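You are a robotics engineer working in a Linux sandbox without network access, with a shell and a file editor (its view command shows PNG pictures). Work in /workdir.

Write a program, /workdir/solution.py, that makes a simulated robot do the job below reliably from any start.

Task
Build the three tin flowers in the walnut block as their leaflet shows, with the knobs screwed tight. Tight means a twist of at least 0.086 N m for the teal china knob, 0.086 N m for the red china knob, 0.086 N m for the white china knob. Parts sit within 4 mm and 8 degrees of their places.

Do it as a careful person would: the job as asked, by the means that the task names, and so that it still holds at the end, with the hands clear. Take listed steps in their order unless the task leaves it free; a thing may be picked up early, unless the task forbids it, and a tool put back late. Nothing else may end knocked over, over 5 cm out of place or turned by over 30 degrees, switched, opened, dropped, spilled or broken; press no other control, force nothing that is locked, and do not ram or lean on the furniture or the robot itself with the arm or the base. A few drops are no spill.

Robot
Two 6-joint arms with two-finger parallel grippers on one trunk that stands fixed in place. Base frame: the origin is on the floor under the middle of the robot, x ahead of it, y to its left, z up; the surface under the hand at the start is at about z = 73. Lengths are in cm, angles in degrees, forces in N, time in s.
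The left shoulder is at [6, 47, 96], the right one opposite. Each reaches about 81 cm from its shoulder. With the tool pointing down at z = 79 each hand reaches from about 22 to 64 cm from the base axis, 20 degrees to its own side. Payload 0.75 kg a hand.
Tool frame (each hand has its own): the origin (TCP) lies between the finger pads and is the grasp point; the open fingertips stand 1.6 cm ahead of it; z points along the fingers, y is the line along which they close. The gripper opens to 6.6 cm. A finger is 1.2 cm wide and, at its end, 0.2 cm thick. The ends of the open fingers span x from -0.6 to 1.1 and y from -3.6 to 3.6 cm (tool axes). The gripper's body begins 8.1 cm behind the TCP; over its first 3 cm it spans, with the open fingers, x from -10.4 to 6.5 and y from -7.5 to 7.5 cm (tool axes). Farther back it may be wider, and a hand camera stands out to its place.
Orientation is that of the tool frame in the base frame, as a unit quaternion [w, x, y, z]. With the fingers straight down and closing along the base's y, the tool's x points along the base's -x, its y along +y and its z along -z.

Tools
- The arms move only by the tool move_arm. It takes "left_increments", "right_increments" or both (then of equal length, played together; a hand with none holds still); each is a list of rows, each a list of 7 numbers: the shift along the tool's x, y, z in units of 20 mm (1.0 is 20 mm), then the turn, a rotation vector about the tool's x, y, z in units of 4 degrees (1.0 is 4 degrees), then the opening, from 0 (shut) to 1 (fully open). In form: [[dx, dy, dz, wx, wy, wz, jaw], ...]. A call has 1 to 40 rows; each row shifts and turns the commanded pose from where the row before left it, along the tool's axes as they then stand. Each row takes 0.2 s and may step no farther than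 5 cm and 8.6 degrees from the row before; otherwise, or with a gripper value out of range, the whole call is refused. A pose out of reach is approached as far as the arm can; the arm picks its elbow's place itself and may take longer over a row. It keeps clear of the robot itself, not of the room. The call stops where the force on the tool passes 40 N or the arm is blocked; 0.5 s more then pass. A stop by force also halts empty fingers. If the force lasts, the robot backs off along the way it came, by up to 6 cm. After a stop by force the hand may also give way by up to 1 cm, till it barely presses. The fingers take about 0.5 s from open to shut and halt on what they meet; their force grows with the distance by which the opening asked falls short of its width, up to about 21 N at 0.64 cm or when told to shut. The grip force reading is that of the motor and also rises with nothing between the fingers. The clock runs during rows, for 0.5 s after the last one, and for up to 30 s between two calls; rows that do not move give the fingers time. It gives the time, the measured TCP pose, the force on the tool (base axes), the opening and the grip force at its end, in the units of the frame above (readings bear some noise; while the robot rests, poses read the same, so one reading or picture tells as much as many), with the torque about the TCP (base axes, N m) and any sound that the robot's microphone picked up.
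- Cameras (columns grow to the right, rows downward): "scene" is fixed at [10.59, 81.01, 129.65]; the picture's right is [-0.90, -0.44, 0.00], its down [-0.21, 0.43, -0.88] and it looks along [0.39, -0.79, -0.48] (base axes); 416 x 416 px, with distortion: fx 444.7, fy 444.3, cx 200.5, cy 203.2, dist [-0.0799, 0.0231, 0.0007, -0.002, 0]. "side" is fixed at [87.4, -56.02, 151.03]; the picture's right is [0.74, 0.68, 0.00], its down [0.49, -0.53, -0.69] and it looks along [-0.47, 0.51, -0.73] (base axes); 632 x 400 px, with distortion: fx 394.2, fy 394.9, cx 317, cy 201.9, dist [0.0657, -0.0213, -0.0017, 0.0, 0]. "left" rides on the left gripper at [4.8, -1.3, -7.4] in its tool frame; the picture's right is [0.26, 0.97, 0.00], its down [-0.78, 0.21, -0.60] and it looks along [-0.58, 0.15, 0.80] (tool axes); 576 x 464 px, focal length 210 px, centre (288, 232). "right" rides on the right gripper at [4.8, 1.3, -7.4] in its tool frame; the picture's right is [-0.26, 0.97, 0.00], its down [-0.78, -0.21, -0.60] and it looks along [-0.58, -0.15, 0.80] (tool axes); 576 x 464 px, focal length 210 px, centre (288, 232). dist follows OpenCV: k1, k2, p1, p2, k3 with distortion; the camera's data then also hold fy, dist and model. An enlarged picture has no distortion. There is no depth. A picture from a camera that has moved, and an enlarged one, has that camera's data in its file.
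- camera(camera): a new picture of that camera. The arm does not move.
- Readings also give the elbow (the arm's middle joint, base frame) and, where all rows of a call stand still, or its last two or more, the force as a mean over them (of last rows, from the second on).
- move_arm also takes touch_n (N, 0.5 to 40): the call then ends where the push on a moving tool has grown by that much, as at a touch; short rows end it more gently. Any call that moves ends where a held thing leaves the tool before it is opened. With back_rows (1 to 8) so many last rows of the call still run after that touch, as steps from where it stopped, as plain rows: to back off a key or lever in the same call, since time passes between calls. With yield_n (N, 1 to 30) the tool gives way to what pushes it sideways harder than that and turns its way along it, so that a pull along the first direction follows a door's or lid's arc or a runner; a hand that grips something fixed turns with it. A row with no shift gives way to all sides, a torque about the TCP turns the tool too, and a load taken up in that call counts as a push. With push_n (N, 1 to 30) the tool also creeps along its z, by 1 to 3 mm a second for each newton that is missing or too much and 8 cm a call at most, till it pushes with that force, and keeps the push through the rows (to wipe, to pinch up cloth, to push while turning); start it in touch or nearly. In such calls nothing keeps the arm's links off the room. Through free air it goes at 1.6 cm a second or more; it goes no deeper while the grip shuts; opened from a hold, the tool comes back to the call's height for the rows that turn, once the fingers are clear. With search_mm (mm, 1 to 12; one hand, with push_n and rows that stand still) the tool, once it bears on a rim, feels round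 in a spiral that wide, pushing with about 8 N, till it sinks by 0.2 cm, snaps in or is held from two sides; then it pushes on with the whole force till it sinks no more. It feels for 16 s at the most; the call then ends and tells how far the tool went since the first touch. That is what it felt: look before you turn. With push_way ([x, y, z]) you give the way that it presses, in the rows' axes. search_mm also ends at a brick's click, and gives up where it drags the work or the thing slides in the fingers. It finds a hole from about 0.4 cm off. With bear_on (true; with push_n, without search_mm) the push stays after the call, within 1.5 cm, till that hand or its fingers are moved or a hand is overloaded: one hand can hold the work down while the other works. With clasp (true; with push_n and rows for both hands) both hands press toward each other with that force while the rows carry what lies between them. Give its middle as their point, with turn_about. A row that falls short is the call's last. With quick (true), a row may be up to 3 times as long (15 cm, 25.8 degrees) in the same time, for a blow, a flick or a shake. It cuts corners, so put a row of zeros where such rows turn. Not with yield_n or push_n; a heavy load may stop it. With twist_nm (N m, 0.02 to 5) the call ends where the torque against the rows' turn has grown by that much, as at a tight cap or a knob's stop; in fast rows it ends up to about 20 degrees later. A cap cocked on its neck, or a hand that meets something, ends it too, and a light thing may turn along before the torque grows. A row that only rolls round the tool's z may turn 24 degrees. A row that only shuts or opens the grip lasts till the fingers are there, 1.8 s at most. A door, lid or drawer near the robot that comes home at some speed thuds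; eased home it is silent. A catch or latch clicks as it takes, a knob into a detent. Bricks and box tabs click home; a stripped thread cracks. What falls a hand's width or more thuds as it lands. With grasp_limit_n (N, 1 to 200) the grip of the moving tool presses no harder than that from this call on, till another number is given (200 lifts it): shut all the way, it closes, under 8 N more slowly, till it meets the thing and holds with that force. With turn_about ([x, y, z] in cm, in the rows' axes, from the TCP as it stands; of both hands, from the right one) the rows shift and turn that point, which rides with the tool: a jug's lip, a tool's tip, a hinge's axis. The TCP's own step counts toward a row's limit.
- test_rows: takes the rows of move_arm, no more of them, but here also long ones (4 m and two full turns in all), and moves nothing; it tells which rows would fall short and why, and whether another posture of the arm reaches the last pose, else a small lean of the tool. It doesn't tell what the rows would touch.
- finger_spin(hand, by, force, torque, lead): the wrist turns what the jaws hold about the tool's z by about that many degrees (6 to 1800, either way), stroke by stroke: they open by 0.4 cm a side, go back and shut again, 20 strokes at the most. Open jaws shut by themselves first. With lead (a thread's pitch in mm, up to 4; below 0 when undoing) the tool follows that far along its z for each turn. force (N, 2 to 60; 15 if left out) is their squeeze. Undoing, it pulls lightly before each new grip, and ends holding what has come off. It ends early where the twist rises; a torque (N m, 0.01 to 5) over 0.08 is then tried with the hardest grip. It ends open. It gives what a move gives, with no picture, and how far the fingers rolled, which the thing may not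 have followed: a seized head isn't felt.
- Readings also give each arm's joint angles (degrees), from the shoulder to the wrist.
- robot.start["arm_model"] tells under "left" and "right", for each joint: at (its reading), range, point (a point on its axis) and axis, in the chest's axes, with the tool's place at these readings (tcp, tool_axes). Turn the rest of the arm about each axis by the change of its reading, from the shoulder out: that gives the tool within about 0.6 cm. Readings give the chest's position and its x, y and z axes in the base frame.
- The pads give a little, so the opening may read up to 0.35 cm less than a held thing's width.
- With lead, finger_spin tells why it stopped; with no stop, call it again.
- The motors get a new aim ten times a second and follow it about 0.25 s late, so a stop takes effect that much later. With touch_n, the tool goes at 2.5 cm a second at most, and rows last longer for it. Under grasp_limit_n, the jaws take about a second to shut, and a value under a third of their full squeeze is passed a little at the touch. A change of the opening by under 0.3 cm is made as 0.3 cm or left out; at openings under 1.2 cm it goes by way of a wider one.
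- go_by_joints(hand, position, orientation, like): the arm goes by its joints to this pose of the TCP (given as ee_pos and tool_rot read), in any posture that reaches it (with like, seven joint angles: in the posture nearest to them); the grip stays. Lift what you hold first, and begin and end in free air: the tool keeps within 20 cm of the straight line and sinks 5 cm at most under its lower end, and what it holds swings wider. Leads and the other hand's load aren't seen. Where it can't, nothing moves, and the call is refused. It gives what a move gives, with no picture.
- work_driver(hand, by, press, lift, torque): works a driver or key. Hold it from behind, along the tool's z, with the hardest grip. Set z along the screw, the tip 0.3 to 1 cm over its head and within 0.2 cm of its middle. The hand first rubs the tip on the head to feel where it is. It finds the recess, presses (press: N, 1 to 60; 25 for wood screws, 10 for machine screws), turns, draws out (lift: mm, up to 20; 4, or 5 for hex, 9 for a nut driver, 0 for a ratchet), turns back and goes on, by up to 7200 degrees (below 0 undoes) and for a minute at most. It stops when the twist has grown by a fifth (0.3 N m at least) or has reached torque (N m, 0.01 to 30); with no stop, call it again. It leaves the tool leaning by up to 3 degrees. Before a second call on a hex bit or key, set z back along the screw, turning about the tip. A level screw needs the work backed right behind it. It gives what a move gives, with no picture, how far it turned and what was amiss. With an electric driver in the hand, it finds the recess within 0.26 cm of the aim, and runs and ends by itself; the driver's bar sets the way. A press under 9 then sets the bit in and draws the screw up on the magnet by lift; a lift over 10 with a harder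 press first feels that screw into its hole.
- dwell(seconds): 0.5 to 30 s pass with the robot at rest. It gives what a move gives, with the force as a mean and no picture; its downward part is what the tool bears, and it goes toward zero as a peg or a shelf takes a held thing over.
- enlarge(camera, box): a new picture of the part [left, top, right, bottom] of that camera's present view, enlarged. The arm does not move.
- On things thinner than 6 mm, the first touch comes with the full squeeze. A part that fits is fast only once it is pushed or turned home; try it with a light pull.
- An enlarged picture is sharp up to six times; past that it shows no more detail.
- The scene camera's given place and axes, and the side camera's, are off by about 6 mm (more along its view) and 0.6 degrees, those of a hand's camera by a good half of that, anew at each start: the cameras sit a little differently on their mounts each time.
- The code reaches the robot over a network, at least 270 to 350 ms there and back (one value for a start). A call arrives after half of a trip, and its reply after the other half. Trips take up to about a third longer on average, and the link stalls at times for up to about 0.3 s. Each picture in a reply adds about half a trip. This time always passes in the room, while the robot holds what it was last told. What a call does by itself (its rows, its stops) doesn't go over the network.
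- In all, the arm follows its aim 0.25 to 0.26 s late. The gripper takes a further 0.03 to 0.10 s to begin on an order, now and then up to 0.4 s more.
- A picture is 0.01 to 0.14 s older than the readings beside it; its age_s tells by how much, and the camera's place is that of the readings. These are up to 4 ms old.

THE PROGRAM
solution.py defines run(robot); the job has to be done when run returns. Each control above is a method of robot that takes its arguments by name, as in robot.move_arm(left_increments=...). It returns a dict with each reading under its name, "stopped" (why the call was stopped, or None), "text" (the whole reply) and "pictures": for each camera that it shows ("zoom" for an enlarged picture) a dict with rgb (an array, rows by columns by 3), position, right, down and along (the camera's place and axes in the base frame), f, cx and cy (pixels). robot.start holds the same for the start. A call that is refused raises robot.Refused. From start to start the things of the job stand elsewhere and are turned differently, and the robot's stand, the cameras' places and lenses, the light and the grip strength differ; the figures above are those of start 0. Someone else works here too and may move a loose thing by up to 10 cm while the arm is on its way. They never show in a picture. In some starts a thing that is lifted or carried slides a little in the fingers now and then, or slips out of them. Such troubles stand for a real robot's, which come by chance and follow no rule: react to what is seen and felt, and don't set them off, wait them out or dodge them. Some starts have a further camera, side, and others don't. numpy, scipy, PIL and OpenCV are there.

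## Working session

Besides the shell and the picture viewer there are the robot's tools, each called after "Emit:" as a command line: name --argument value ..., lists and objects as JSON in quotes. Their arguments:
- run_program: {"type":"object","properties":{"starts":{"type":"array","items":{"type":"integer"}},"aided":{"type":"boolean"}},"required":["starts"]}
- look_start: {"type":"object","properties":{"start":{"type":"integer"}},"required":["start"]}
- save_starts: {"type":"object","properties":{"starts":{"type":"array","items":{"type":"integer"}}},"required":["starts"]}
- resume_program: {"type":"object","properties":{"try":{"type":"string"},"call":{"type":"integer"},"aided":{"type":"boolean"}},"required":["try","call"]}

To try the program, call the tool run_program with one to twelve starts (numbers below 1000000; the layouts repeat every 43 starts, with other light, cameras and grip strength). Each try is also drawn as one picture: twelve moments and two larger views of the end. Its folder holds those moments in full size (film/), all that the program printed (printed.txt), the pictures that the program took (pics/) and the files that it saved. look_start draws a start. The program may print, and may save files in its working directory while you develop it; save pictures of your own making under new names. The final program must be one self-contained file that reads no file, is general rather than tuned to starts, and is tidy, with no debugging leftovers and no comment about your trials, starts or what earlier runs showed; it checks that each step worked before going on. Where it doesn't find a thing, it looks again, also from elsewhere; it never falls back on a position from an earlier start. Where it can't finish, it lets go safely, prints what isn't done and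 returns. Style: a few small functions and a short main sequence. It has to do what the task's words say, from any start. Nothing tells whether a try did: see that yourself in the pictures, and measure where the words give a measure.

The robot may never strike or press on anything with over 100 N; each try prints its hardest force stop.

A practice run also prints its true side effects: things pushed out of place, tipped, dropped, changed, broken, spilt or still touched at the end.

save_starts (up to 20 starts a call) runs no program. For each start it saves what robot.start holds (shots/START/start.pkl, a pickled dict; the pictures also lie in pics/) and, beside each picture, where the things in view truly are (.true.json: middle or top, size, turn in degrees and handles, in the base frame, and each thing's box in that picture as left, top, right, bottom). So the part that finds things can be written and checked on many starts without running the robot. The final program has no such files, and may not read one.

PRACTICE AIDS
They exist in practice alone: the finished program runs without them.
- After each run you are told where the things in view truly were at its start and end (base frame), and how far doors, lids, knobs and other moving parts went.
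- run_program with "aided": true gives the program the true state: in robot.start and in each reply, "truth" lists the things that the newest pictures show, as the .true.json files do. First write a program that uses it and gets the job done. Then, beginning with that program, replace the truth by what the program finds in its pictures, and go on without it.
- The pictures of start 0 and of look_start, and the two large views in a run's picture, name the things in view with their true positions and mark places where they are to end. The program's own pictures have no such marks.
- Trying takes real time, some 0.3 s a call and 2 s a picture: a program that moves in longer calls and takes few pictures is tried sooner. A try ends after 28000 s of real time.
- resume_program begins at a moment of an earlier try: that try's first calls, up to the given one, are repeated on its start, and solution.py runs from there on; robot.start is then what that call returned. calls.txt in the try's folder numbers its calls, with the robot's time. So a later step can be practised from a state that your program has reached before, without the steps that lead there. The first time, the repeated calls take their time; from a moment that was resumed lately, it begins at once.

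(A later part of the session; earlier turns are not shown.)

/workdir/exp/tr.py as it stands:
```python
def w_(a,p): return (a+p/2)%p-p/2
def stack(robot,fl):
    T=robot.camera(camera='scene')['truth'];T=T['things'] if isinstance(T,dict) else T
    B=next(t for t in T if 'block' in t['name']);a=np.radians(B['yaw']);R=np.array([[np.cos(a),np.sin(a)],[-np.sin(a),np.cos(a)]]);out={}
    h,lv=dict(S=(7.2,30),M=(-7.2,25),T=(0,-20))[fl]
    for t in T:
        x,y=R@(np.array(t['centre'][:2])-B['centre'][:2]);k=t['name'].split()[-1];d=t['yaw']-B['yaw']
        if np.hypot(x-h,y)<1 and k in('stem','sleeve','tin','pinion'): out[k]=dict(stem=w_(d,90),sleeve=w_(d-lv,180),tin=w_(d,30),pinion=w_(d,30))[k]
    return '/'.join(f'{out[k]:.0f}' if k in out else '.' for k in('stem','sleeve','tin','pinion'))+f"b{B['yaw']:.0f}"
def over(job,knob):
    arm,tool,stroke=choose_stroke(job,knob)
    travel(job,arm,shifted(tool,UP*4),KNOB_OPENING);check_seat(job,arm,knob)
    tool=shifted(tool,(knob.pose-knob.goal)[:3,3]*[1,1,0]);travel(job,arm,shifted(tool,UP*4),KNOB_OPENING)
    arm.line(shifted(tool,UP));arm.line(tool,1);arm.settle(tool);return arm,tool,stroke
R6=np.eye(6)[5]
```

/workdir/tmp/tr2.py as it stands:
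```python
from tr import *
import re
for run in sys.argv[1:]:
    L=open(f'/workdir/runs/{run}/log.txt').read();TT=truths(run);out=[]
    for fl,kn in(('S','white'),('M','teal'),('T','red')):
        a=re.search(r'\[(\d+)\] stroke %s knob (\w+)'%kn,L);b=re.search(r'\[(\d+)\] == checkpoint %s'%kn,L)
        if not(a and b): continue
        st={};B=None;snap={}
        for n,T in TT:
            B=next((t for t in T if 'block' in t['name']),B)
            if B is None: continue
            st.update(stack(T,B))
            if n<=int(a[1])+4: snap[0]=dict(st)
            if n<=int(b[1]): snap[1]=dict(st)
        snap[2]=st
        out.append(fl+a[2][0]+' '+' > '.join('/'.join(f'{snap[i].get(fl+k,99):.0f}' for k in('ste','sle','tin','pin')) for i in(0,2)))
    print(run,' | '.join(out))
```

Emit:
run_program --starts '[43,44,50,53,62,63,66,69,47,48,60,65]' --aided true

```text
start 43: the program ran to its end; ended at 2440 s after 1003 calls; force stops 0; side effects: none; picture: runs/030_start43/film.png
truly, at the start (base frame, cm): walnut block middle [47.5, 0.0, 76.1], turned -90.0 degrees; middle stem middle [56.0, 31.0, 79.7], turned -90.0 degrees; leaf sleeve middle [29.2, 24.6, 75.3], turned -87.0 degrees; short green spindle middle [59.2, 41.7, 73.9], turned 1.0 degrees; copper tart tin middle [49.8, -33.7, 74.8], turned -9.0 degrees; dark pinion middle [54.2, -40.5, 73.6], turned 173.0 degrees; tall stem middle [56.0, 24.5, 81.3], turned -90.0 degrees; leaf sleeve middle [52.4, 36.4, 75.3], turned 50.0 degrees; long green spindle middle [64.0, 29.3, 73.9], turned 91.0 degrees; silver tart tin middle [41.6, -23.6, 74.8], turned 162.0 degrees; dark pinion middle [41.0, -36.0, 74.8], turned -178.0 degrees; short stem middle [56.0, 18.0, 78.1], turned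 -90.0 degrees; leaf sleeve middle [38.8, 30.4, 75.3], turned 129.0 degrees; brass tart tin middle [61.1, -27.0, 74.5], turned -75.0 degrees; dark pinion middle [59.8, -13.3, 74.8], turned -109.0 degrees; teal china knob middle [36.1, -16.9, 75.3], turned -12.0 degrees
truly, at the end (base frame, cm): walnut block middle [34.3, -2.8, 76.1], turned -90.0 degrees; middle stem middle [34.2, 4.4, 81.3], turned -180.0 degrees; leaf sleeve middle [34.3, 4.4, 80.1], turned 115.0 degrees; short green spindle middle [34.2, 4.4, 82.8], turned -145.0 degrees; copper tart tin middle [34.2, 4.4, 85.0], turned 179.0 degrees; dark pinion middle [34.3, -9.9, 82.0], turned -10.0 degrees; tall stem middle [34.3, -2.8, 82.9], turned -93.0 degrees; leaf sleeve middle [34.3, -9.9, 80.1], turned 110.0 degrees; long green spindle middle [34.3, -2.8, 84.4], turned -35.0 degrees; silver tart tin middle [34.3, -2.8, 88.2], turned -179.0 degrees; dark pinion middle [34.2, 4.4, 85.2], turned -60.0 degrees; short stem middle [34.3, -10.0, 79.7], turned 176.0 degrees; leaf sleeve middle [34.3, -2.8, 80.1], turned -108.0 degrees; brass tart tin middle [34.3, -9.9, 81.8], turned -11.0 degrees; dark pinion middle [34.3, -2.8, 88.4], turned -28.0 degrees; teal china knob middle [34.2, 4.4, 86.9], turned 118.0 degrees
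Trouble: the fingers did not close on the part as they should
Not done: the parts under the white knob are turned too far
all done

start 44: the program ran to its end; ended at 2180 s after 933 calls; force stops 0; side effects: none; picture: runs/030_start44/film.png
truly, at the start (base frame, cm): walnut block middle [42.9, -1.1, 76.1], turned 129.0 degrees; middle stem middle [56.0, 31.0, 79.7], turned -90.0 degrees; leaf sleeve middle [42.0, 33.4, 75.3], turned 127.0 degrees; short green spindle middle [32.4, 35.0, 75.8], turned 13.0 degrees; copper tart tin middle [55.0, -16.5, 74.8], turned -90.0 degrees; dark pinion middle [44.9, -20.0, 74.8], turned 80.0 degrees; tall stem middle [56.0, 24.5, 81.3], turned -90.0 degrees; leaf sleeve middle [52.1, 15.4, 75.3], turned 110.0 degrees; long green spindle middle [60.2, 15.7, 77.4], turned 29.0 degrees; silver tart tin middle [39.9, -43.0, 73.6], turned -108.0 degrees; dark pinion middle [42.5, -25.7, 74.8], turned -95.0 degrees; short stem middle [56.0, 18.0, 78.1], turned -90.0 degrees; leaf sleeve middle [38.2, 25.7, 75.3], turned 163.0 degrees; brass tart tin middle [61.0, -37.0, 74.5], turned 114.0 degrees; dark pinion middle [50.6, -43.9, 73.6], turned -60.0 degrees; teal china knob middle [58.9, -23.8, 75.3], turned 159.0 degrees
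truly, at the end (base frame, cm): walnut block middle [34.3, -3.2, 76.1], turned 94.0 degrees; middle stem middle [34.8, -10.3, 81.3], turned -86.0 degrees; leaf sleeve middle [34.8, -10.3, 80.1], turned -63.0 degrees; short green spindle middle [34.7, -10.3, 82.8], turned -78.0 degrees; copper tart tin middle [34.7, -10.3, 85.0], turned -88.0 degrees; dark pinion middle [34.2, -3.2, 88.4], turned 62.0 degrees; tall stem middle [34.3, -3.2, 82.9], turned -174.0 degrees; leaf sleeve middle [34.2, -3.2, 80.1], turned 76.0 degrees; long green spindle middle [34.2, -3.2, 84.4], turned -14.0 degrees; silver tart tin middle [34.2, -3.2, 88.2], turned 31.0 degrees; dark pinion middle [33.7, 4.0, 82.0], turned 60.0 degrees; short stem middle [33.7, 4.0, 79.7], turned 94.0 degrees; leaf sleeve middle [33.7, 4.0, 80.1], turned 120.0 degrees; brass tart tin middle [33.7, 4.0, 81.8], turned 120.0 degrees; dark pinion middle [34.7, -10.3, 85.2], turned 2.0 degrees; teal china knob middle [34.8, -10.3, 86.9], turned 159.0 degrees
Trouble: the white knob does not go on
all done

start 50: the program ran to its end; ended at 1624 s after 887 calls; force stops 0; side effects: flowers stem0 on the floor; picture: runs/030_start50/film.png
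truly, at the start (base frame, cm): walnut block middle [46.4, -16.4, 76.1], turned 8.0 degrees; middle stem middle [56.0, 21.0, 79.7], turned -90.0 degrees; leaf sleeve middle [38.0, 8.9, 75.3], turned -6.0 degrees; short green spindle middle [46.2, -7.1, 75.8], turned 123.0 degrees; copper tart tin middle [54.4, -29.0, 74.8], turned 25.0 degrees; dark pinion middle [41.6, -32.8, 74.8], turned -28.0 degrees; tall stem middle [56.0, 14.5, 81.3], turned -90.0 degrees; leaf sleeve middle [36.1, 19.9, 75.3], turned -13.0 degrees; long green spindle middle [43.1, 17.6, 77.4], turned 12.0 degrees; silver tart tin middle [32.0, -41.7, 74.8], turned -131.0 degrees; dark pinion middle [39.3, -40.4, 74.8], turned 147.0 degrees; short stem middle [56.0, 8.0, 78.1], turned -90.0 degrees; leaf sleeve middle [47.7, 28.9, 73.8], turned 174.0 degrees; brass tart tin middle [57.9, -39.7, 74.8], turned 158.0 degrees; dark pinion middle [48.5, -40.8, 74.8], turned 177.0 degrees; teal china knob middle [47.8, -29.6, 75.3], turned 177.0 degrees
truly, at the end (base frame, cm): walnut block middle [34.4, -3.0, 76.1], turned 87.0 degrees; middle stem middle [65.7, 60.9, 0.5], turned -23.0 degrees; leaf sleeve middle [37.3, 32.0, 74.1], turned 15.0 degrees; short green spindle middle [46.1, -51.8, 74.6], turned 80.0 degrees; copper tart tin middle [54.4, -29.0, 74.8], turned 25.0 degrees; dark pinion middle [41.6, -32.8, 74.8], turned -28.0 degrees; tall stem middle [56.0, 14.5, 81.3], turned -90.0 degrees; leaf sleeve middle [36.1, 19.9, 75.3], turned -13.0 degrees; long green spindle middle [43.1, 17.6, 77.4], turned 12.0 degrees; silver tart tin middle [32.0, -41.7, 74.8], turned -131.0 degrees; dark pinion middle [39.3, -40.4, 74.8], turned 147.0 degrees; short stem middle [34.8, 4.2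, 79.7], turned 177.0 degrees; leaf sleeve middle [47.7, 28.9, 73.8], turned 174.0 degrees; brass tart tin middle [57.9, -39.7, 74.8], turned 158.0 degrees; dark pinion middle [48.5, -40.8, 74.8], turned 177.0 degrees; teal china knob middle [47.8, -29.6, 75.3], turned 177.0 degrees
Trouble: the middle stem does not go on
Trouble: the middle stem is not in sight
Trouble: the middle stem is not in sight
Trouble: the middle stem is not in sight
Trouble: the middle stem is not in sight
Not done too many tries

start 53: the program ran to its end; ended at 2659 s after 1242 calls; force stops 0; side effects: none; picture: runs/030_start53/film.png
truly, at the start (base frame, cm): walnut block middle [53.5, -7.6, 76.1], turned -178.0 degrees; middle stem middle [61.0, 31.0, 79.7], turned -90.0 degrees; leaf sleeve middle [44.3, 37.9, 74.1], turned -3.0 degrees; short green spindle middle [65.1, 24.6, 75.8], turned -127.0 degrees; copper tart tin middle [51.3, -42.4, 73.6], turned -165.0 degrees; dark pinion middle [38.7, -32.9, 74.8], turned -135.0 degrees; tall stem middle [61.0, 24.5, 81.3], turned -90.0 degrees; leaf sleeve middle [35.4, 6.8, 75.3], turned 120.0 degrees; long green spindle middle [62.9, 35.9, 77.4], turned 119.0 degrees; silver tart tin middle [60.2, -27.5, 74.8], turned -90.0 degrees; dark pinion middle [58.6, -15.6, 74.8], turned -170.0 degrees; short stem middle [61.0, 18.0, 78.1], turned -90.0 degrees; leaf sleeve middle [46.3, 17.4, 75.3], turned -83.0 degrees; brass tart tin middle [50.8, -31.9, 74.8], turned -89.0 degrees; dark pinion middle [53.5, -17.7, 74.8], turned -106.0 degrees; teal china knob middle [38.5, -5.1, 75.3], turned -50.0 degrees
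truly, at the end (base frame, cm): walnut block middle [38.8, -3.2, 76.1], turned -95.0 degrees; middle stem middle [39.4, 3.9, 81.3], turned -93.0 degrees; leaf sleeve middle [38.8, -3.3, 80.1], turned -122.0 degrees; short green spindle middle [39.4, 3.9, 82.8], turned -164.0 degrees; copper tart tin middle [39.3, 3.9, 85.0], turned 84.0 degrees; dark pinion middle [39.3, 3.9, 85.2], turned 145.0 degrees; tall stem middle [38.8, -3.2, 82.9], turned 173.0 degrees; leaf sleeve middle [38.2, -10.4, 80.1], turned 114.0 degrees; long green spindle middle [38.8, -3.3, 84.4], turned 58.0 degrees; silver tart tin middle [38.8, -3.2, 88.2], turned -77.0 degrees; dark pinion middle [38.8, -3.3, 88.4], turned -134.0 degrees; short stem middle [38.2, -10.4, 79.7], turned 179.0 degrees; leaf sleeve middle [39.3, 3.9, 80.1], turned -71.0 degrees; brass tart tin middle [38.2, -10.4, 81.8], turned -98.0 degrees; dark pinion middle [38.2, -10.4, 82.0], turned -127.0 degrees; teal china knob middle [39.4, 3.9, 86.9], turned -119.0 degrees
The block was let go early: stopped in row 12 (right hand): the held thing left the tool; the commanded pose is now the measured one
Trouble: the block is not where it should be
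The block was let go early: stopped in row 14 (right hand): the held thing left the tool; the commanded pose is now the measured one
Trouble: the block is not where it should be
Trouble: the middle flower's leaf sleeve is not where it was
Not done: the parts under the red knob are turned too far
all done

start 62: the program ran to its end; ended at 1399 s after 848 calls; force stops 0; side effects: flowers stem1 on the floor; picture: runs/030_start62/film.png
truly, at the start (base frame, cm): walnut block middle [53.8, -3.0, 76.1], turned -106.0 degrees; middle stem middle [56.0, 31.0, 79.7], turned -90.0 degrees; leaf sleeve middle [39.6, 5.2, 75.3], turned -115.0 degrees; short green spindle middle [52.6, 25.1, 75.8], turned -148.0 degrees; copper tart tin middle [47.0, -43.5, 73.6], turned -135.0 degrees; dark pinion middle [56.9, -35.7, 74.8], turned 14.0 degrees; tall stem middle [56.0, 24.5, 81.3], turned -90.0 degrees; leaf sleeve middle [30.7, 14.4, 75.3], turned 87.0 degrees; long green spindle middle [57.6, 36.3, 77.4], turned -106.0 degrees; silver tart tin middle [50.0, -24.5, 74.8], turned -123.0 degrees; dark pinion middle [42.2, -1.1, 74.8], turned -7.0 degrees; short stem middle [56.0, 18.0, 78.1], turned -90.0 degrees; leaf sleeve middle [31.6, 34.1, 75.3], turned -18.0 degrees; brass tart tin middle [33.6, -7.7, 74.8], turned 165.0 degrees; dark pinion middle [29.8, -27.0, 74.8], turned 83.0 degrees; teal china knob middle [35.8, -20.8, 75.3], turned -95.0 degrees
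truly, at the end (base frame, cm): walnut block middle [34.2, -2.9, 76.1], turned -91.0 degrees; middle stem middle [34.3, 4.3, 81.3], turned -91.0 degrees; leaf sleeve middle [38.7, 15.6, 75.3], turned -105.0 degrees; short green spindle middle [52.6, 25.1, 75.8], turned -148.0 degrees; copper tart tin middle [47.0, -43.5, 73.6], turned -135.0 degrees; dark pinion middle [56.9, -35.7, 74.8], turned 14.0 degrees; tall stem middle [28.6, 11.7, 0.5], turned -100.0 degrees; leaf sleeve middle [30.7, 14.4, 75.3], turned 87.0 degrees; long green spindle middle [57.6, 36.3, 77.4], turned -106.0 degrees; silver tart tin middle [50.0, -24.5, 74.8], turned -123.0 degrees; dark pinion middle [57.9, -44.4, 73.6], turned -54.0 degrees; short stem middle [34.2, -10.1, 79.7], turned 178.0 degrees; leaf sleeve middle [31.6, 34.1, 75.3], turned -18.0 degrees; brass tart tin middle [39.8, -28.7, 74.8], turned 135.0 degrees; dark pinion middle [29.8, -27.0, 74.8], turned 83.0 degrees; teal china knob middle [35.8, -20.8, 75.3], turned -95.0 degrees
Trouble: the tall stem is not on its seat
Trouble: the tall stem is not in sight
Trouble: the tall stem is not in sight
Trouble: the tall stem is not in sight
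Trouble: the tall stem is not in sight
Not done too many tries

start 63: the program ran to its end; ended at 1981 s after 815 calls; force stops 0; side effects: none; picture: runs/030_start63/film.png
truly, at the start (base frame, cm): walnut block middle [48.9, -9.4, 76.1], turned 159.0 degrees; middle stem middle [56.0, 26.0, 79.7], turned -90.0 degrees; leaf sleeve middle [37.9, 33.5, 74.2], turned 78.0 degrees; short green spindle middle [31.2, 2.0, 75.8], turned -4.0 degrees; copper tart tin middle [34.8, -22.2, 74.8], turned 19.0 degrees; dark pinion middle [50.8, -30.9, 74.8], turned 133.0 degrees; tall stem middle [56.0, 19.5, 81.3], turned -90.0 degrees; leaf sleeve middle [43.1, 15.7, 75.3], turned 87.0 degrees; long green spindle middle [60.4, 19.9, 77.4], turned -14.0 degrees; silver tart tin middle [49.3, -47.3, 73.6], turned 34.0 degrees; dark pinion middle [41.5, -42.7, 74.4], turned 57.0 degrees; short stem middle [56.0, 13.0, 78.1], turned -90.0 degrees; leaf sleeve middle [39.4, 7.4, 75.3], turned 178.0 degrees; brass tart tin middle [60.5, -46.3, 73.6], turned -88.0 degrees; dark pinion middle [57.0, -32.5, 74.8], turned 22.0 degrees; teal china knob middle [43.0, -27.8, 75.3], turned -55.0 degrees
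truly, at the end (base frame, cm): walnut block middle [34.5, -3.2, 76.1], turned 91.0 degrees; middle stem middle [34.6, -10.4, 81.3], turned -86.0 degrees; leaf sleeve middle [34.6, -10.4, 80.1], turned -65.0 degrees; short green spindle middle [34.6, -10.4, 82.8], turned 120.0 degrees; copper tart tin middle [34.6, -10.4, 85.0], turned 29.0 degrees; dark pinion middle [34.4, 4.0, 82.0], turned 90.0 degrees; tall stem middle [34.5, -3.2, 82.9], turned 177.0 degrees; leaf sleeve middle [34.5, -3.2, 80.1], turned -110.0 degrees; long green spindle middle [34.5, -3.2, 84.4], turned -43.0 degrees; silver tart tin middle [34.5, -3.2, 88.2], turned 151.0 degrees; dark pinion middle [34.5, -3.2, 88.4], turned 149.0 degrees; short stem middle [34.5, 4.0, 79.7], turned -91.0 degrees; leaf sleeve middle [34.4, 4.0, 80.1], turned 119.0 degrees; brass tart tin middle [34.4, 4.0, 81.8], turned -90.0 degrees; dark pinion middle [34.6, -10.4, 85.2], turned 59.0 degrees; teal china knob middle [34.6, -10.4, 86.9], turned -56.0 degrees
all done

start 66: the program ran to its end; ended at 1419 s after 812 calls; force stops 0; side effects: none; picture: runs/030_start66/film.png
truly, at the start (base frame, cm): walnut block middle [43.3, -1.1, 76.1], turned -180.0 degrees; middle stem middle [56.0, 36.0, 79.7], turned -90.0 degrees; leaf sleeve middle [32.4, 7.9, 75.3], turned 3.0 degrees; short green spindle middle [51.6, 39.8, 75.8], turned 20.0 degrees; copper tart tin middle [59.4, -29.8, 74.8], turned 55.0 degrees; dark pinion middle [58.4, -0.6, 74.8], turned 148.0 degrees; tall stem middle [56.0, 29.5, 81.3], turned -90.0 degrees; leaf sleeve middle [56.6, 17.7, 75.3], turned 113.0 degrees; long green spindle middle [44.4, 21.8, 77.4], turned -68.0 degrees; silver tart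 tin middle [36.6, -10.4, 74.8], turned 102.0 degrees; dark pinion middle [29.5, -19.0, 74.8], turned 32.0 degrees; short stem middle [56.0, 23.0, 78.1], turned -90.0 degrees; leaf sleeve middle [37.8, 11.9, 75.3], turned -16.0 degrees; brass tart tin middle [41.5, -32.7, 74.5], turned -29.0 degrees; dark pinion middle [58.4, -12.3, 74.8], turned -3.0 degrees; teal china knob middle [47.9, -9.9, 75.3], turned -90.0 degrees
truly, at the end (base frame, cm): walnut block middle [42.4, -1.6, 76.1], turned -148.0 degrees; middle stem middle [56.0, 36.0, 79.7], turned -90.0 degrees; leaf sleeve middle [33.7, 25.4, 75.3], turned 15.0 degrees; short green spindle middle [51.6, 39.8, 75.8], turned 20.0 degrees; copper tart tin middle [59.4, -29.8, 74.8], turned 55.0 degrees; dark pinion middle [58.4, -0.6, 74.8], turned 148.0 degrees; tall stem middle [56.0, 29.5, 81.3], turned -90.0 degrees; leaf sleeve middle [56.6, 17.7, 75.3], turned 113.0 degrees; long green spindle middle [44.4, 21.8, 77.4], turned -68.0 degrees; silver tart tin middle [39.7, -21.5, 74.8], turned 105.0 degrees; dark pinion middle [29.5, -19.0, 74.8], turned 32.0 degrees; short stem middle [56.0, 23.0, 78.1], turned -90.0 degrees; leaf sleeve middle [37.5, 16.8, 75.3], turned -15.0 degrees; brass tart tin middle [41.5, -32.7, 74.5], turned -29.0 degrees; dark pinion middle [58.4, -12.3, 74.8], turned -3.0 degrees; teal china knob middle [47.9, -9.9, 75.3], turned -90.0 degrees
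Trouble: the silver tin is not where it was
The block was let go early: stopped in row 14 (right hand): the held thing left the tool; the commanded pose is now the measured one
Trouble: the block is not where it should be
The block was let go early: stopped in row 14 (right hand): the held thing left the tool; the commanded pose is now the measured one
Trouble: the block is not where it should be
The block was let go early: stopped in row 11 (right hand): the held thing left the tool; the commanded pose is now the measured one
Trouble: the block is not where it should be
The block was let go early: stopped in row 11 (right hand): the held thing left the tool; the commanded pose is now the measured one
Trouble: the block is not where it should be
Not done too many tries

start 69: the program ran to its end; ended at 1974 s after 1153 calls; force stops 0; side effects: none; picture: runs/030_start69/film.png
truly, at the start (base frame, cm): walnut block middle [41.9, -10.2, 76.1], turned -26.0 degrees; middle stem middle [56.0, 21.0, 79.7], turned -90.0 degrees; leaf sleeve middle [39.7, 24.7, 75.3], turned -49.0 degrees; short green spindle middle [35.0, 1.6, 75.8], turned -77.0 degrees; copper tart tin middle [59.4, -43.7, 74.8], turned 57.0 degrees; dark pinion middle [33.7, -40.7, 74.8], turned -171.0 degrees; tall stem middle [56.0, 14.5, 81.3], turned -90.0 degrees; leaf sleeve middle [52.4, 10.3, 75.3], turned 85.0 degrees; long green spindle middle [58.7, -8.0, 77.4], turned 174.0 degrees; silver tart tin middle [39.7, -28.9, 74.8], turned -99.0 degrees; dark pinion middle [40.2, -36.8, 74.8], turned -102.0 degrees; short stem middle [56.0, 8.0, 78.1], turned -90.0 degrees; leaf sleeve middle [32.6, 26.9, 75.3], turned -37.0 degrees; brass tart tin middle [49.8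, -36.4, 74.8], turned 94.0 degrees; dark pinion middle [46.1, -46.8, 74.8], turned 66.0 degrees; teal china knob middle [48.6, -24.4, 75.3], turned -19.0 degrees
truly, at the end (base frame, cm): walnut block middle [34.2, -3.1, 76.1], turned -85.0 degrees; middle stem middle [58.0, 20.4, 80.7], turned -93.0 degrees; leaf sleeve middle [39.8, 24.8, 75.3], turned -49.0 degrees; short green spindle middle [35.0, 15.1, 75.8], turned -71.0 degrees; copper tart tin middle [59.4, -43.6, 74.8], turned 57.0 degrees; dark pinion middle [33.7, -40.6, 74.8], turned -171.0 degrees; tall stem middle [56.1, 14.6, 81.3], turned -90.0 degrees; leaf sleeve middle [52.5, 10.4, 75.3], turned 85.0 degrees; long green spindle middle [58.8, -7.9, 77.4], turned 174.0 degrees; silver tart tin middle [39.7, -28.8, 74.8], turned -99.0 degrees; dark pinion middle [40.2, -36.7, 74.8], turned -102.0 degrees; short stem middle [34.9, -10.3, 79.7], turned -175.0 degrees; leaf sleeve middle [32.7, 27.0, 75.3], turned -37.0 degrees; brass tart tin middle [49.8, -36.3, 74.8], turned 94.0 degrees; dark pinion middle [46.1, -46.7, 74.8], turned 66.0 degrees; teal china knob middle [48.6, -24.3, 75.3], turned -19.0 degrees
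Trouble: the block does not get to its place
Trouble: stopped in row 5 (left hand): the held thing left the tool; the commanded pose is now the measured one
Trouble: the middle stem is not in sight
Trouble: the middle stem is not in sight
Trouble: the middle stem is not in sight
Trouble: the middle stem is not in sight
Not done too many tries

start 47: the program ran to its end; ended at 2049 s after 843 calls; force stops 0; side effects: none; picture: runs/030_start47/film.png
truly, at the start (base frame, cm): walnut block middle [42.5, 0.0, 76.1], turned -90.0 degrees; middle stem middle [51.0, 31.0, 79.7], turned -90.0 degrees; leaf sleeve middle [50.1, 38.5, 74.1], turned -172.0 degrees; short green spindle middle [35.5, 1.5, 75.8], turned 113.0 degrees; copper tart tin middle [52.3, -12.0, 74.8], turned -175.0 degrees; dark pinion middle [56.3, -29.9, 74.3], turned -150.0 degrees; tall stem middle [51.0, 24.5, 81.3], turned -90.0 degrees; leaf sleeve middle [27.1, 8.4, 75.3], turned -76.0 degrees; long green spindle middle [52.5, 14.2, 77.4], turned -62.0 degrees; silver tart tin middle [45.6, -20.6, 74.8], turned -64.0 degrees; dark pinion middle [44.0, -34.3, 74.8], turned 31.0 degrees; short stem middle [51.0, 18.0, 78.1], turned -90.0 degrees; leaf sleeve middle [30.7, 29.3, 75.3], turned 144.0 degrees; brass tart tin middle [35.9, -29.6, 74.8], turned -105.0 degrees; dark pinion middle [52.2, -1.7, 74.8], turned 121.0 degrees; teal china knob middle [31.6, -11.9, 75.3], turned 77.0 degrees
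truly, at the end (base frame, cm): walnut block middle [32.7, -2.5, 76.1], turned -89.0 degrees; middle stem middle [32.6, 4.7, 81.3], turned -90.0 degrees; leaf sleeve middle [32.7, -2.5, 80.1], turned -112.0 degrees; short green spindle middle [32.6, 4.6, 82.8], turned 113.0 degrees; copper tart tin middle [32.6, 4.6, 85.0], turned 177.0 degrees; dark pinion middle [32.7, -2.5, 88.4], turned 155.0 degrees; tall stem middle [32.7, -2.5, 82.9], turned 177.0 degrees; leaf sleeve middle [32.8, -9.7, 80.1], turned -70.0 degrees; long green spindle middle [32.7, -2.5, 84.4], turned -117.0 degrees; silver tart tin middle [32.7, -2.5, 88.2], turned -27.0 degrees; dark pinion middle [32.9, -9.7, 82.0], turned 52.0 degrees; short stem middle [32.8, -9.7, 79.7], turned 177.0 degrees; leaf sleeve middle [32.6, 4.6, 80.1], turned -67.0 degrees; brass tart tin middle [32.9, -9.7, 81.8], turned -99.0 degrees; dark pinion middle [32.6, 4.6, 85.2], turned 147.0 degrees; teal china knob middle [32.6, 4.7, 86.9], turned -83.0 degrees
Not done: the parts under the white knob are turned too far
all done

start 48: the program ran to its end; ended at 2666 s after 1180 calls; force stops 0; side effects: none; picture: runs/030_start48/film.png
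truly, at the start (base frame, cm): walnut block middle [42.5, 0.0, 76.1], turned -90.0 degrees; middle stem middle [51.0, 31.0, 79.7], turned -90.0 degrees; leaf sleeve middle [29.1, 17.3, 75.3], turned 166.0 degrees; short green spindle middle [59.2, 27.5, 73.9], turned -81.0 degrees; copper tart tin middle [30.9, -36.8, 74.8], turned -15.0 degrees; dark pinion middle [54.9, -12.9, 74.8], turned -74.0 degrees; tall stem middle [51.0, 24.5, 81.3], turned -90.0 degrees; leaf sleeve middle [53.4, 10.2, 75.3], turned 86.0 degrees; long green spindle middle [47.4, 24.3, 77.4], turned -91.0 degrees; silver tart tin middle [48.4, -27.7, 74.8], turned 106.0 degrees; dark pinion middle [26.5, -10.4, 74.8], turned 58.0 degrees; short stem middle [51.0, 18.0, 78.1], turned -90.0 degrees; leaf sleeve middle [40.9, 15.5, 75.3], turned -146.0 degrees; brass tart tin middle [51.2, -44.6, 73.6], turned -126.0 degrees; dark pinion middle [31.6, -28.0, 74.8], turned 112.0 degrees; teal china knob middle [42.8, -16.1, 75.3], turned 55.0 degrees
truly, at the end (base frame, cm): walnut block middle [32.3, -3.0, 76.1], turned -90.0 degrees; middle stem middle [32.3, 4.2, 81.3], turned -89.0 degrees; leaf sleeve middle [32.3, 4.2, 80.1], turned 116.0 degrees; short green spindle middle [32.3, 4.2, 82.8], turned 70.0 degrees; copper tart tin middle [32.3, 4.2, 85.0], turned -149.0 degrees; dark pinion middle [32.3, -3.0, 88.4], turned -152.0 degrees; tall stem middle [32.3, -3.0, 82.9], turned 87.0 degrees; leaf sleeve middle [32.3, -3.0, 80.1], turned 69.0 degrees; long green spindle middle [32.3, -3.0, 84.4], turned -124.0 degrees; silver tart tin middle [32.3, -3.0, 88.2], turned 118.0 degrees; dark pinion middle [32.3, -10.2, 82.0], turned -160.0 degrees; short stem middle [32.3, -10.2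, 79.7], turned 176.0 degrees; leaf sleeve middle [32.3, -10.2, 80.1], turned -70.0 degrees; brass tart tin middle [32.3, -10.2, 81.8], turned 168.0 degrees; dark pinion middle [32.3, 4.2, 85.2], turned 89.0 degrees; teal china knob middle [32.3, 4.2, 86.9], turned 42.0 degrees
Trouble: the tall flower's pinion is not where it was
Trouble: the short stem does not go on
Not done: the parts under the white knob are turned too far
all done

start 60: the program ran to its end; ended at 2085 s after 899 calls; force stops 0; side effects: none; picture: runs/030_start60/film.png
truly, at the start (base frame, cm): walnut block middle [47.5, 0.0, 76.1], turned -90.0 degrees; middle stem middle [56.0, 31.0, 79.7], turned -90.0 degrees; leaf sleeve middle [40.5, 22.7, 75.3], turned -38.0 degrees; short green spindle middle [29.6, 12.4, 75.8], turned -118.0 degrees; copper tart tin middle [46.5, -16.1, 74.8], turned -19.0 degrees; dark pinion middle [54.9, -2.2, 74.8], turned -118.0 degrees; tall stem middle [56.0, 24.5, 81.3], turned -90.0 degrees; leaf sleeve middle [32.9, 24.0, 75.3], turned 118.0 degrees; long green spindle middle [56.8, 13.3, 77.4], turned -17.0 degrees; silver tart tin middle [45.2, -37.9, 74.4], turned 144.0 degrees; dark pinion middle [31.4, -22.0, 74.8], turned -2.0 degrees; short stem middle [56.0, 18.0, 78.1], turned -90.0 degrees; leaf sleeve middle [48.7, 36.6, 75.3], turned 66.0 degrees; brass tart tin middle [57.8, -36.8, 74.8], turned -146.0 degrees; dark pinion middle [56.8, -22.4, 74.8], turned -106.0 degrees; teal china knob middle [30.2, -34.1, 75.3], turned 50.0 degrees
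truly, at the end (base frame, cm): walnut block middle [34.1, -2.8, 76.1], turned -89.0 degrees; middle stem middle [33.9, 4.4, 81.3], turned -178.0 degrees; leaf sleeve middle [33.9, 4.4, 80.1], turned -64.0 degrees; short green spindle middle [33.9, 4.3, 82.8], turned -128.0 degrees; copper tart tin middle [33.9, 4.3, 85.0], turned -30.0 degrees; dark pinion middle [34.1, -2.9, 88.4], turned 125.0 degrees; tall stem middle [34.1, -2.8, 82.9], turned -88.0 degrees; leaf sleeve middle [34.1, -2.9, 80.1], turned -105.0 degrees; long green spindle middle [34.1, -2.9, 84.4], turned -42.0 degrees; silver tart tin middle [34.1, -2.9, 88.2], turned -146.0 degrees; dark pinion middle [33.9, 4.3, 85.2], turned 92.0 degrees; short stem middle [34.2, -10.0, 79.7], turned -178.0 degrees; leaf sleeve middle [34.3, -10.0, 80.1], turned 111.0 degrees; brass tart tin middle [34.3, -10.0, 81.8], turned -104.0 degrees; dark pinion middle [34.3, -10.0, 82.0], turned -104.0 degrees; teal china knob middle [33.9, 4.4, 86.9], turned 110.0 degrees
Trouble: the fingers did not close on the part as they should
Not done: the parts under the white knob are turned too far
all done

start 65: the program ran to its end; ended at 2484 s after 1081 calls; force stops 0; side effects: none; picture: runs/030_start65/film.png
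truly, at the start (base frame, cm): walnut block middle [52.5, 5.0, 76.1], turned -90.0 degrees; middle stem middle [61.0, 36.0, 79.7], turned -90.0 degrees; leaf sleeve middle [45.9, 21.7, 75.3], turned 12.0 degrees; short green spindle middle [38.8, 21.7, 75.8], turned 163.0 degrees; copper tart tin middle [36.3, -7.8, 74.8], turned -131.0 degrees; dark pinion middle [65.2, -23.8, 74.8], turned 158.0 degrees; tall stem middle [61.0, 29.5, 81.3], turned -90.0 degrees; leaf sleeve middle [49.6, 44.7, 73.8], turned -162.0 degrees; long green spindle middle [64.0, 7.6, 77.4], turned 27.0 degrees; silver tart tin middle [37.5, -21.0, 74.8], turned 9.0 degrees; dark pinion middle [52.6, -28.8, 74.8], turned 114.0 degrees; short stem middle [61.0, 23.0, 78.1], turned -90.0 degrees; leaf sleeve middle [34.6, 11.8, 75.3], turned -94.0 degrees; brass tart tin middle [58.8, -17.9, 74.8], turned 101.0 degrees; dark pinion middle [34.0, -14.7, 74.8], turned 2.0 degrees; teal china knob middle [50.1, -10.6, 75.3], turned 177.0 degrees
truly, at the end (base frame, cm): walnut block middle [39.2, -2.4, 76.1], turned -90.0 degrees; middle stem middle [39.3, 4.8, 81.3], turned -88.0 degrees; leaf sleeve middle [39.2, -9.6, 80.1], turned 112.0 degrees; short green spindle middle [39.3, 4.8, 82.8], turned 173.0 degrees; copper tart tin middle [39.2, 4.8, 85.0], turned 120.0 degrees; dark pinion middle [39.2, -2.4, 88.4], turned -151.0 degrees; tall stem middle [39.2, -2.4, 82.9], turned -178.0 degrees; leaf sleeve middle [39.2, -2.4, 80.1], turned 70.0 degrees; long green spindle middle [39.2, -2.4, 84.4], turned -19.0 degrees; silver tart tin middle [39.2, -2.4, 88.2], turned -3.0 degrees; dark pinion middle [39.3, 4.8, 85.2], turned 121.0 degrees; short stem middle [39.2, -9.6, 79.7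], turned 176.0 degrees; leaf sleeve middle [39.3, 4.7, 80.1], turned 117.0 degrees; brass tart tin middle [39.2, -9.6, 81.8], turned -158.0 degrees; dark pinion middle [39.2, -9.6, 82.0], turned 84.0 degrees; teal china knob middle [39.3, 4.8, 86.9], turned 157.0 degrees
Trouble: the silver tin is not where it was
Trouble: the fingers did not close on the part as they should
Not done: the parts under the white knob are turned too far
all done
```

```bash
cd /workdir/tmp; python tr2.py $(cd ../runs; ls -d 030_*) | cut -c1-170; for s in 43 47 48 60 65 53; do echo $s; grep -E "turned|stroke" ../runs/030_start$s/log.txt | cut -c1-90; done; python tr.py S 030_start43 030_start47 030_start60 | cut -c1-900
```

```text
030_start43 Sr 0/8/8/9 > -4/-10/-11/-10 | Ml 0/3/3/4 > 0/0/-1/0 | Tr 0/7/6/8 > -3/2/1/2
030_start44 Sl 0/8/8/9 > 0/-4/-4/-4 | Mr 0/4/5/5 > 0/-2/-2/-2 | Tr 0/7/5/8 > 2/2/-3/-2
030_start47 Sr 0/6/8/9 > -4/-11/-10/-9 | Ml 0/3/3/3 > -1/-3/-4/-4 | Tr -2/7/8/10 > -4/-3/2/4
030_start48 Sr 0/9/8/9 > -4/-10/-12/-10 | Ml 0/4/5/3 > 1/1/1/-1 | Tr 0/6/5/5 > -3/-1/-2/-2
030_start50 
030_start53 Sr 1/9/9/10 > 4/-1/-3/-2 | Ml 0/4/4/4 > 2/-1/-1/0 | Tr 0/5/4/8 > -2/-7/-12/-9
030_start60 Sr 0/8/8/8 > 1/-10/-15/-15 | Ml 0/4/4/5 > 1/0/-1/1 | Tr 0/6/3/6 > 1/4/3/4
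030_start62 
030_start63 Sl 0/8/9/9 > -2/-2/-1/-1 | Mr 0/3/3/4 > 3/-1/-2/-2 | Tr -1/5/7/8 > -4/-1/0/-2
030_start65 Sr 0/9/9/11 > -4/-8/-8/-6 | Ml 0/4/3/4 > 2/2/0/1 | Tr 0/7/6/7 > 2/0/-3/-1
030_start66 
030_start69 
43
[728] stroke white knob right 120 [60.] (inf 2.66) 
[826]    turned short flower's leaf sleeve 0.73 -7.39  #117 #118
[828]    turned brass tin 0.90 21.07  #119
[828] stroke white knob right 120 [60.] (inf 2.66) 
[843]    turned short flower's leaf sleeve 0.77 -10.47  #121 #122
[845]    turned brass tin 0.91 18.61  #123
[866] stroke teal knob left 0 [150.] (1.00 inf) 
[914]    turned middle flower's leaf sleeve 0.75 -0.45  #131 #132
[916]    turned copper tin 0.90 -1.38  #133
[938] stroke red knob right 60 [150.] (inf 1.00) 
[984]    turned tall flower's leaf sleeve 0.78 7.18  #141 #142
[986]    turned silver tin 0.86 5.35  #143
[986] stroke red knob right 60 [150.] (inf 1.00) 
[1000]    turned tall flower's leaf sleeve 0.76 1.41  #145 #146
[1002]    turned silver tin 0.88 0.20  #147
47
[566] stroke white knob right 120 [60.] (inf 2.63) 
[661]    turned short flower's leaf sleeve 0.73 -10.92  #95 #96
[663]    turned brass tin 0.89 19.86  #97
[663] stroke white knob right 120 [60.] (inf 2.63) 
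[676]    turned short flower's leaf sleeve 0.75 -10.32  #99 #100
[678]    turned brass tin 0.90 20.46  #101
[703] stroke teal knob left 0 [150.] (1.00 inf) 
[751]    turned middle flower's leaf sleeve 0.74 -2.99  #109 #110
[753]    turned copper tin 0.89 -3.89  #111
[774] stroke red knob right 60 [150.] (inf 1.00) 
[825]    turned tall flower's leaf sleeve 0.76 1.11  #119 #120
[827]    turned silver tin 0.89 6.19  #121
[827] stroke red knob right 60 [150.] (inf 1.00) 
[840]    turned tall flower's leaf sleeve 0.76 -3.04  #123 #124
[842]    turned silver tin 0.89 2.27  #125
48
[911] stroke white knob right 120 [60.] (inf 2.65) 
[1010]    turned short flower's leaf sleeve 0.71 -7.18  #119 #120
[1012]    turned brass tin 0.90 21.35  #121
[1012] stroke white knob right 120 [60.] (inf 2.65) 
[1028]    turned short flower's leaf sleeve 0.78 -10.02  #123 #124
[1030]    turned brass tin 0.91 18.34  #125
[1053] stroke teal knob left 0 [150.] (1.00 inf) 
[1100]    turned middle flower's leaf sleeve 0.77 0.62  #133 #134
[1102]    turned copper tin 0.89 0.45  #135
[1125] stroke red knob right 60 [150.] (inf 1.00) 
[1177]    turned tall flower's leaf sleeve 0.77 -0.96  #143 #144
[1179]    turned silver tin 0.88 -2.23  #145
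60
[636] stroke white knob right 120 [60.] (inf 2.65) 
[742]    turned short flower's leaf sleeve 0.72 -15.12  #90 #91
[744]    turned brass tin 0.90 10.08  #92
[744] stroke white knob right 120 [60.] (inf 2.65) 
[757]    turned short flower's leaf sleeve 0.74 -10.61  #94 #95
[759]    turned brass tin 0.89 14.99  #96
[782] stroke teal knob left 0 [150.] (1.00 inf) 
[826]    turned middle flower's leaf sleeve 0.72 -0.37  #104 #105
[828]    turned copper tin 0.90 -0.91  #106
[850] stroke red knob right 60 [150.] (inf 1.00) 
[896]    turned tall flower's leaf sleeve 0.74 4.43  #114 #115
[898]    turned silver tin 0.87 2.63  #116
65
[796] stroke white knob right 120 [60.] (inf 2.72) 
[896]    turned short flower's leaf sleeve 0.66 -8.70  #95 #96
[898]    turned brass tin 0.90 21.28  #97
[898] stroke white knob right 120 [60.] (inf 2.72) 
[915]    turned short flower's leaf sleeve 0.76 -8.20  #99 #100
[917]    turned brass tin 0.90 21.44  #101
[938] stroke teal knob left 0 [150.] (1.03 inf) 
[985]    turned middle flower's leaf sleeve 0.73 -3.38  #109 #110
[987]    turned copper tin 0.89 -5.36  #111
[987] stroke teal knob left 0 [150.] (1.03 inf) 
[1000]    turned middle flower's leaf sleeve 0.73 1.36  #113 #114
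[1002]    turned copper tin 0.88 -0.50  #115
[1025] stroke red knob right 45 [150.] (inf 3.47) 
[1078]    turned tall flower's leaf sleeve 0.78 -0.76  #123 #124
[1080]    turned silver tin 0.87 -2.74  #125
53
[980] stroke white knob right 120 [67.5] (inf 2.73) 
[1065]    turned short flower's leaf sleeve 0.72 -5.75  #93 #94
[1067]    turned brass tin 0.89 -6.68  #95
[1067] stroke white knob right 120 [67.5] (inf 2.73) 
[1080]    turned short flower's leaf sleeve 0.74 -2.14  #97 #98
[1082]    turned brass tin 0.89 -3.44  #99
[1105] stroke teal knob left 0 [150.] (1.25 inf) 
[1150]    turned middle flower's leaf sleeve 0.78 -1.54  #107 #108
[1152]    turned copper tin 0.86 -0.95  #109
[1172] stroke red knob right 45 [150.] (inf 1.51) 
[1223]    turned tall flower's leaf sleeve 0.73 -4.71  #117 #118
[1225]    turned silver tin 0.88 19.83  #119
[1225] stroke red knob right 45 [150.] (inf 1.51) 
[1239]    turned tall flower's leaf sleeve 0.72 -7.73  #121 #122
[1241]    turned silver tin 0.88 17.42  #123
030_start43
[2]   .   .   .   . |[223]   0   .   .   . |[299]   0   8   .   . |[605]   0   8   8   . |[669]   0   8   8  10 |[728]   0   8   8   9 |[822]  -1  -8  -9  -7 |[841]  -3 -10 -11 -10 |[980]  -4 -10 -11 -10 |
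030_start47
[2]   .   .   .   . |[220]  -3   .   .   . |[230]  -1   .   .   . |[309]   0   8   .   . |[428]   0   6   8   . |[486]   0   6   8   9 |[657]  -4 -11 -10 -10 |[674]  -4 -10 -10  -9 |[747]  -4 -11 -10  -9 |
030_start60
[2]   .   .   .   . |[200]   0   .   .   . |[279]   0   8   .   . |[390]   0   8   8   . |[452]   0   8   8   8 |[738]  -4 -15  10  10 |[755]   1 -10 -15 -15 |
```

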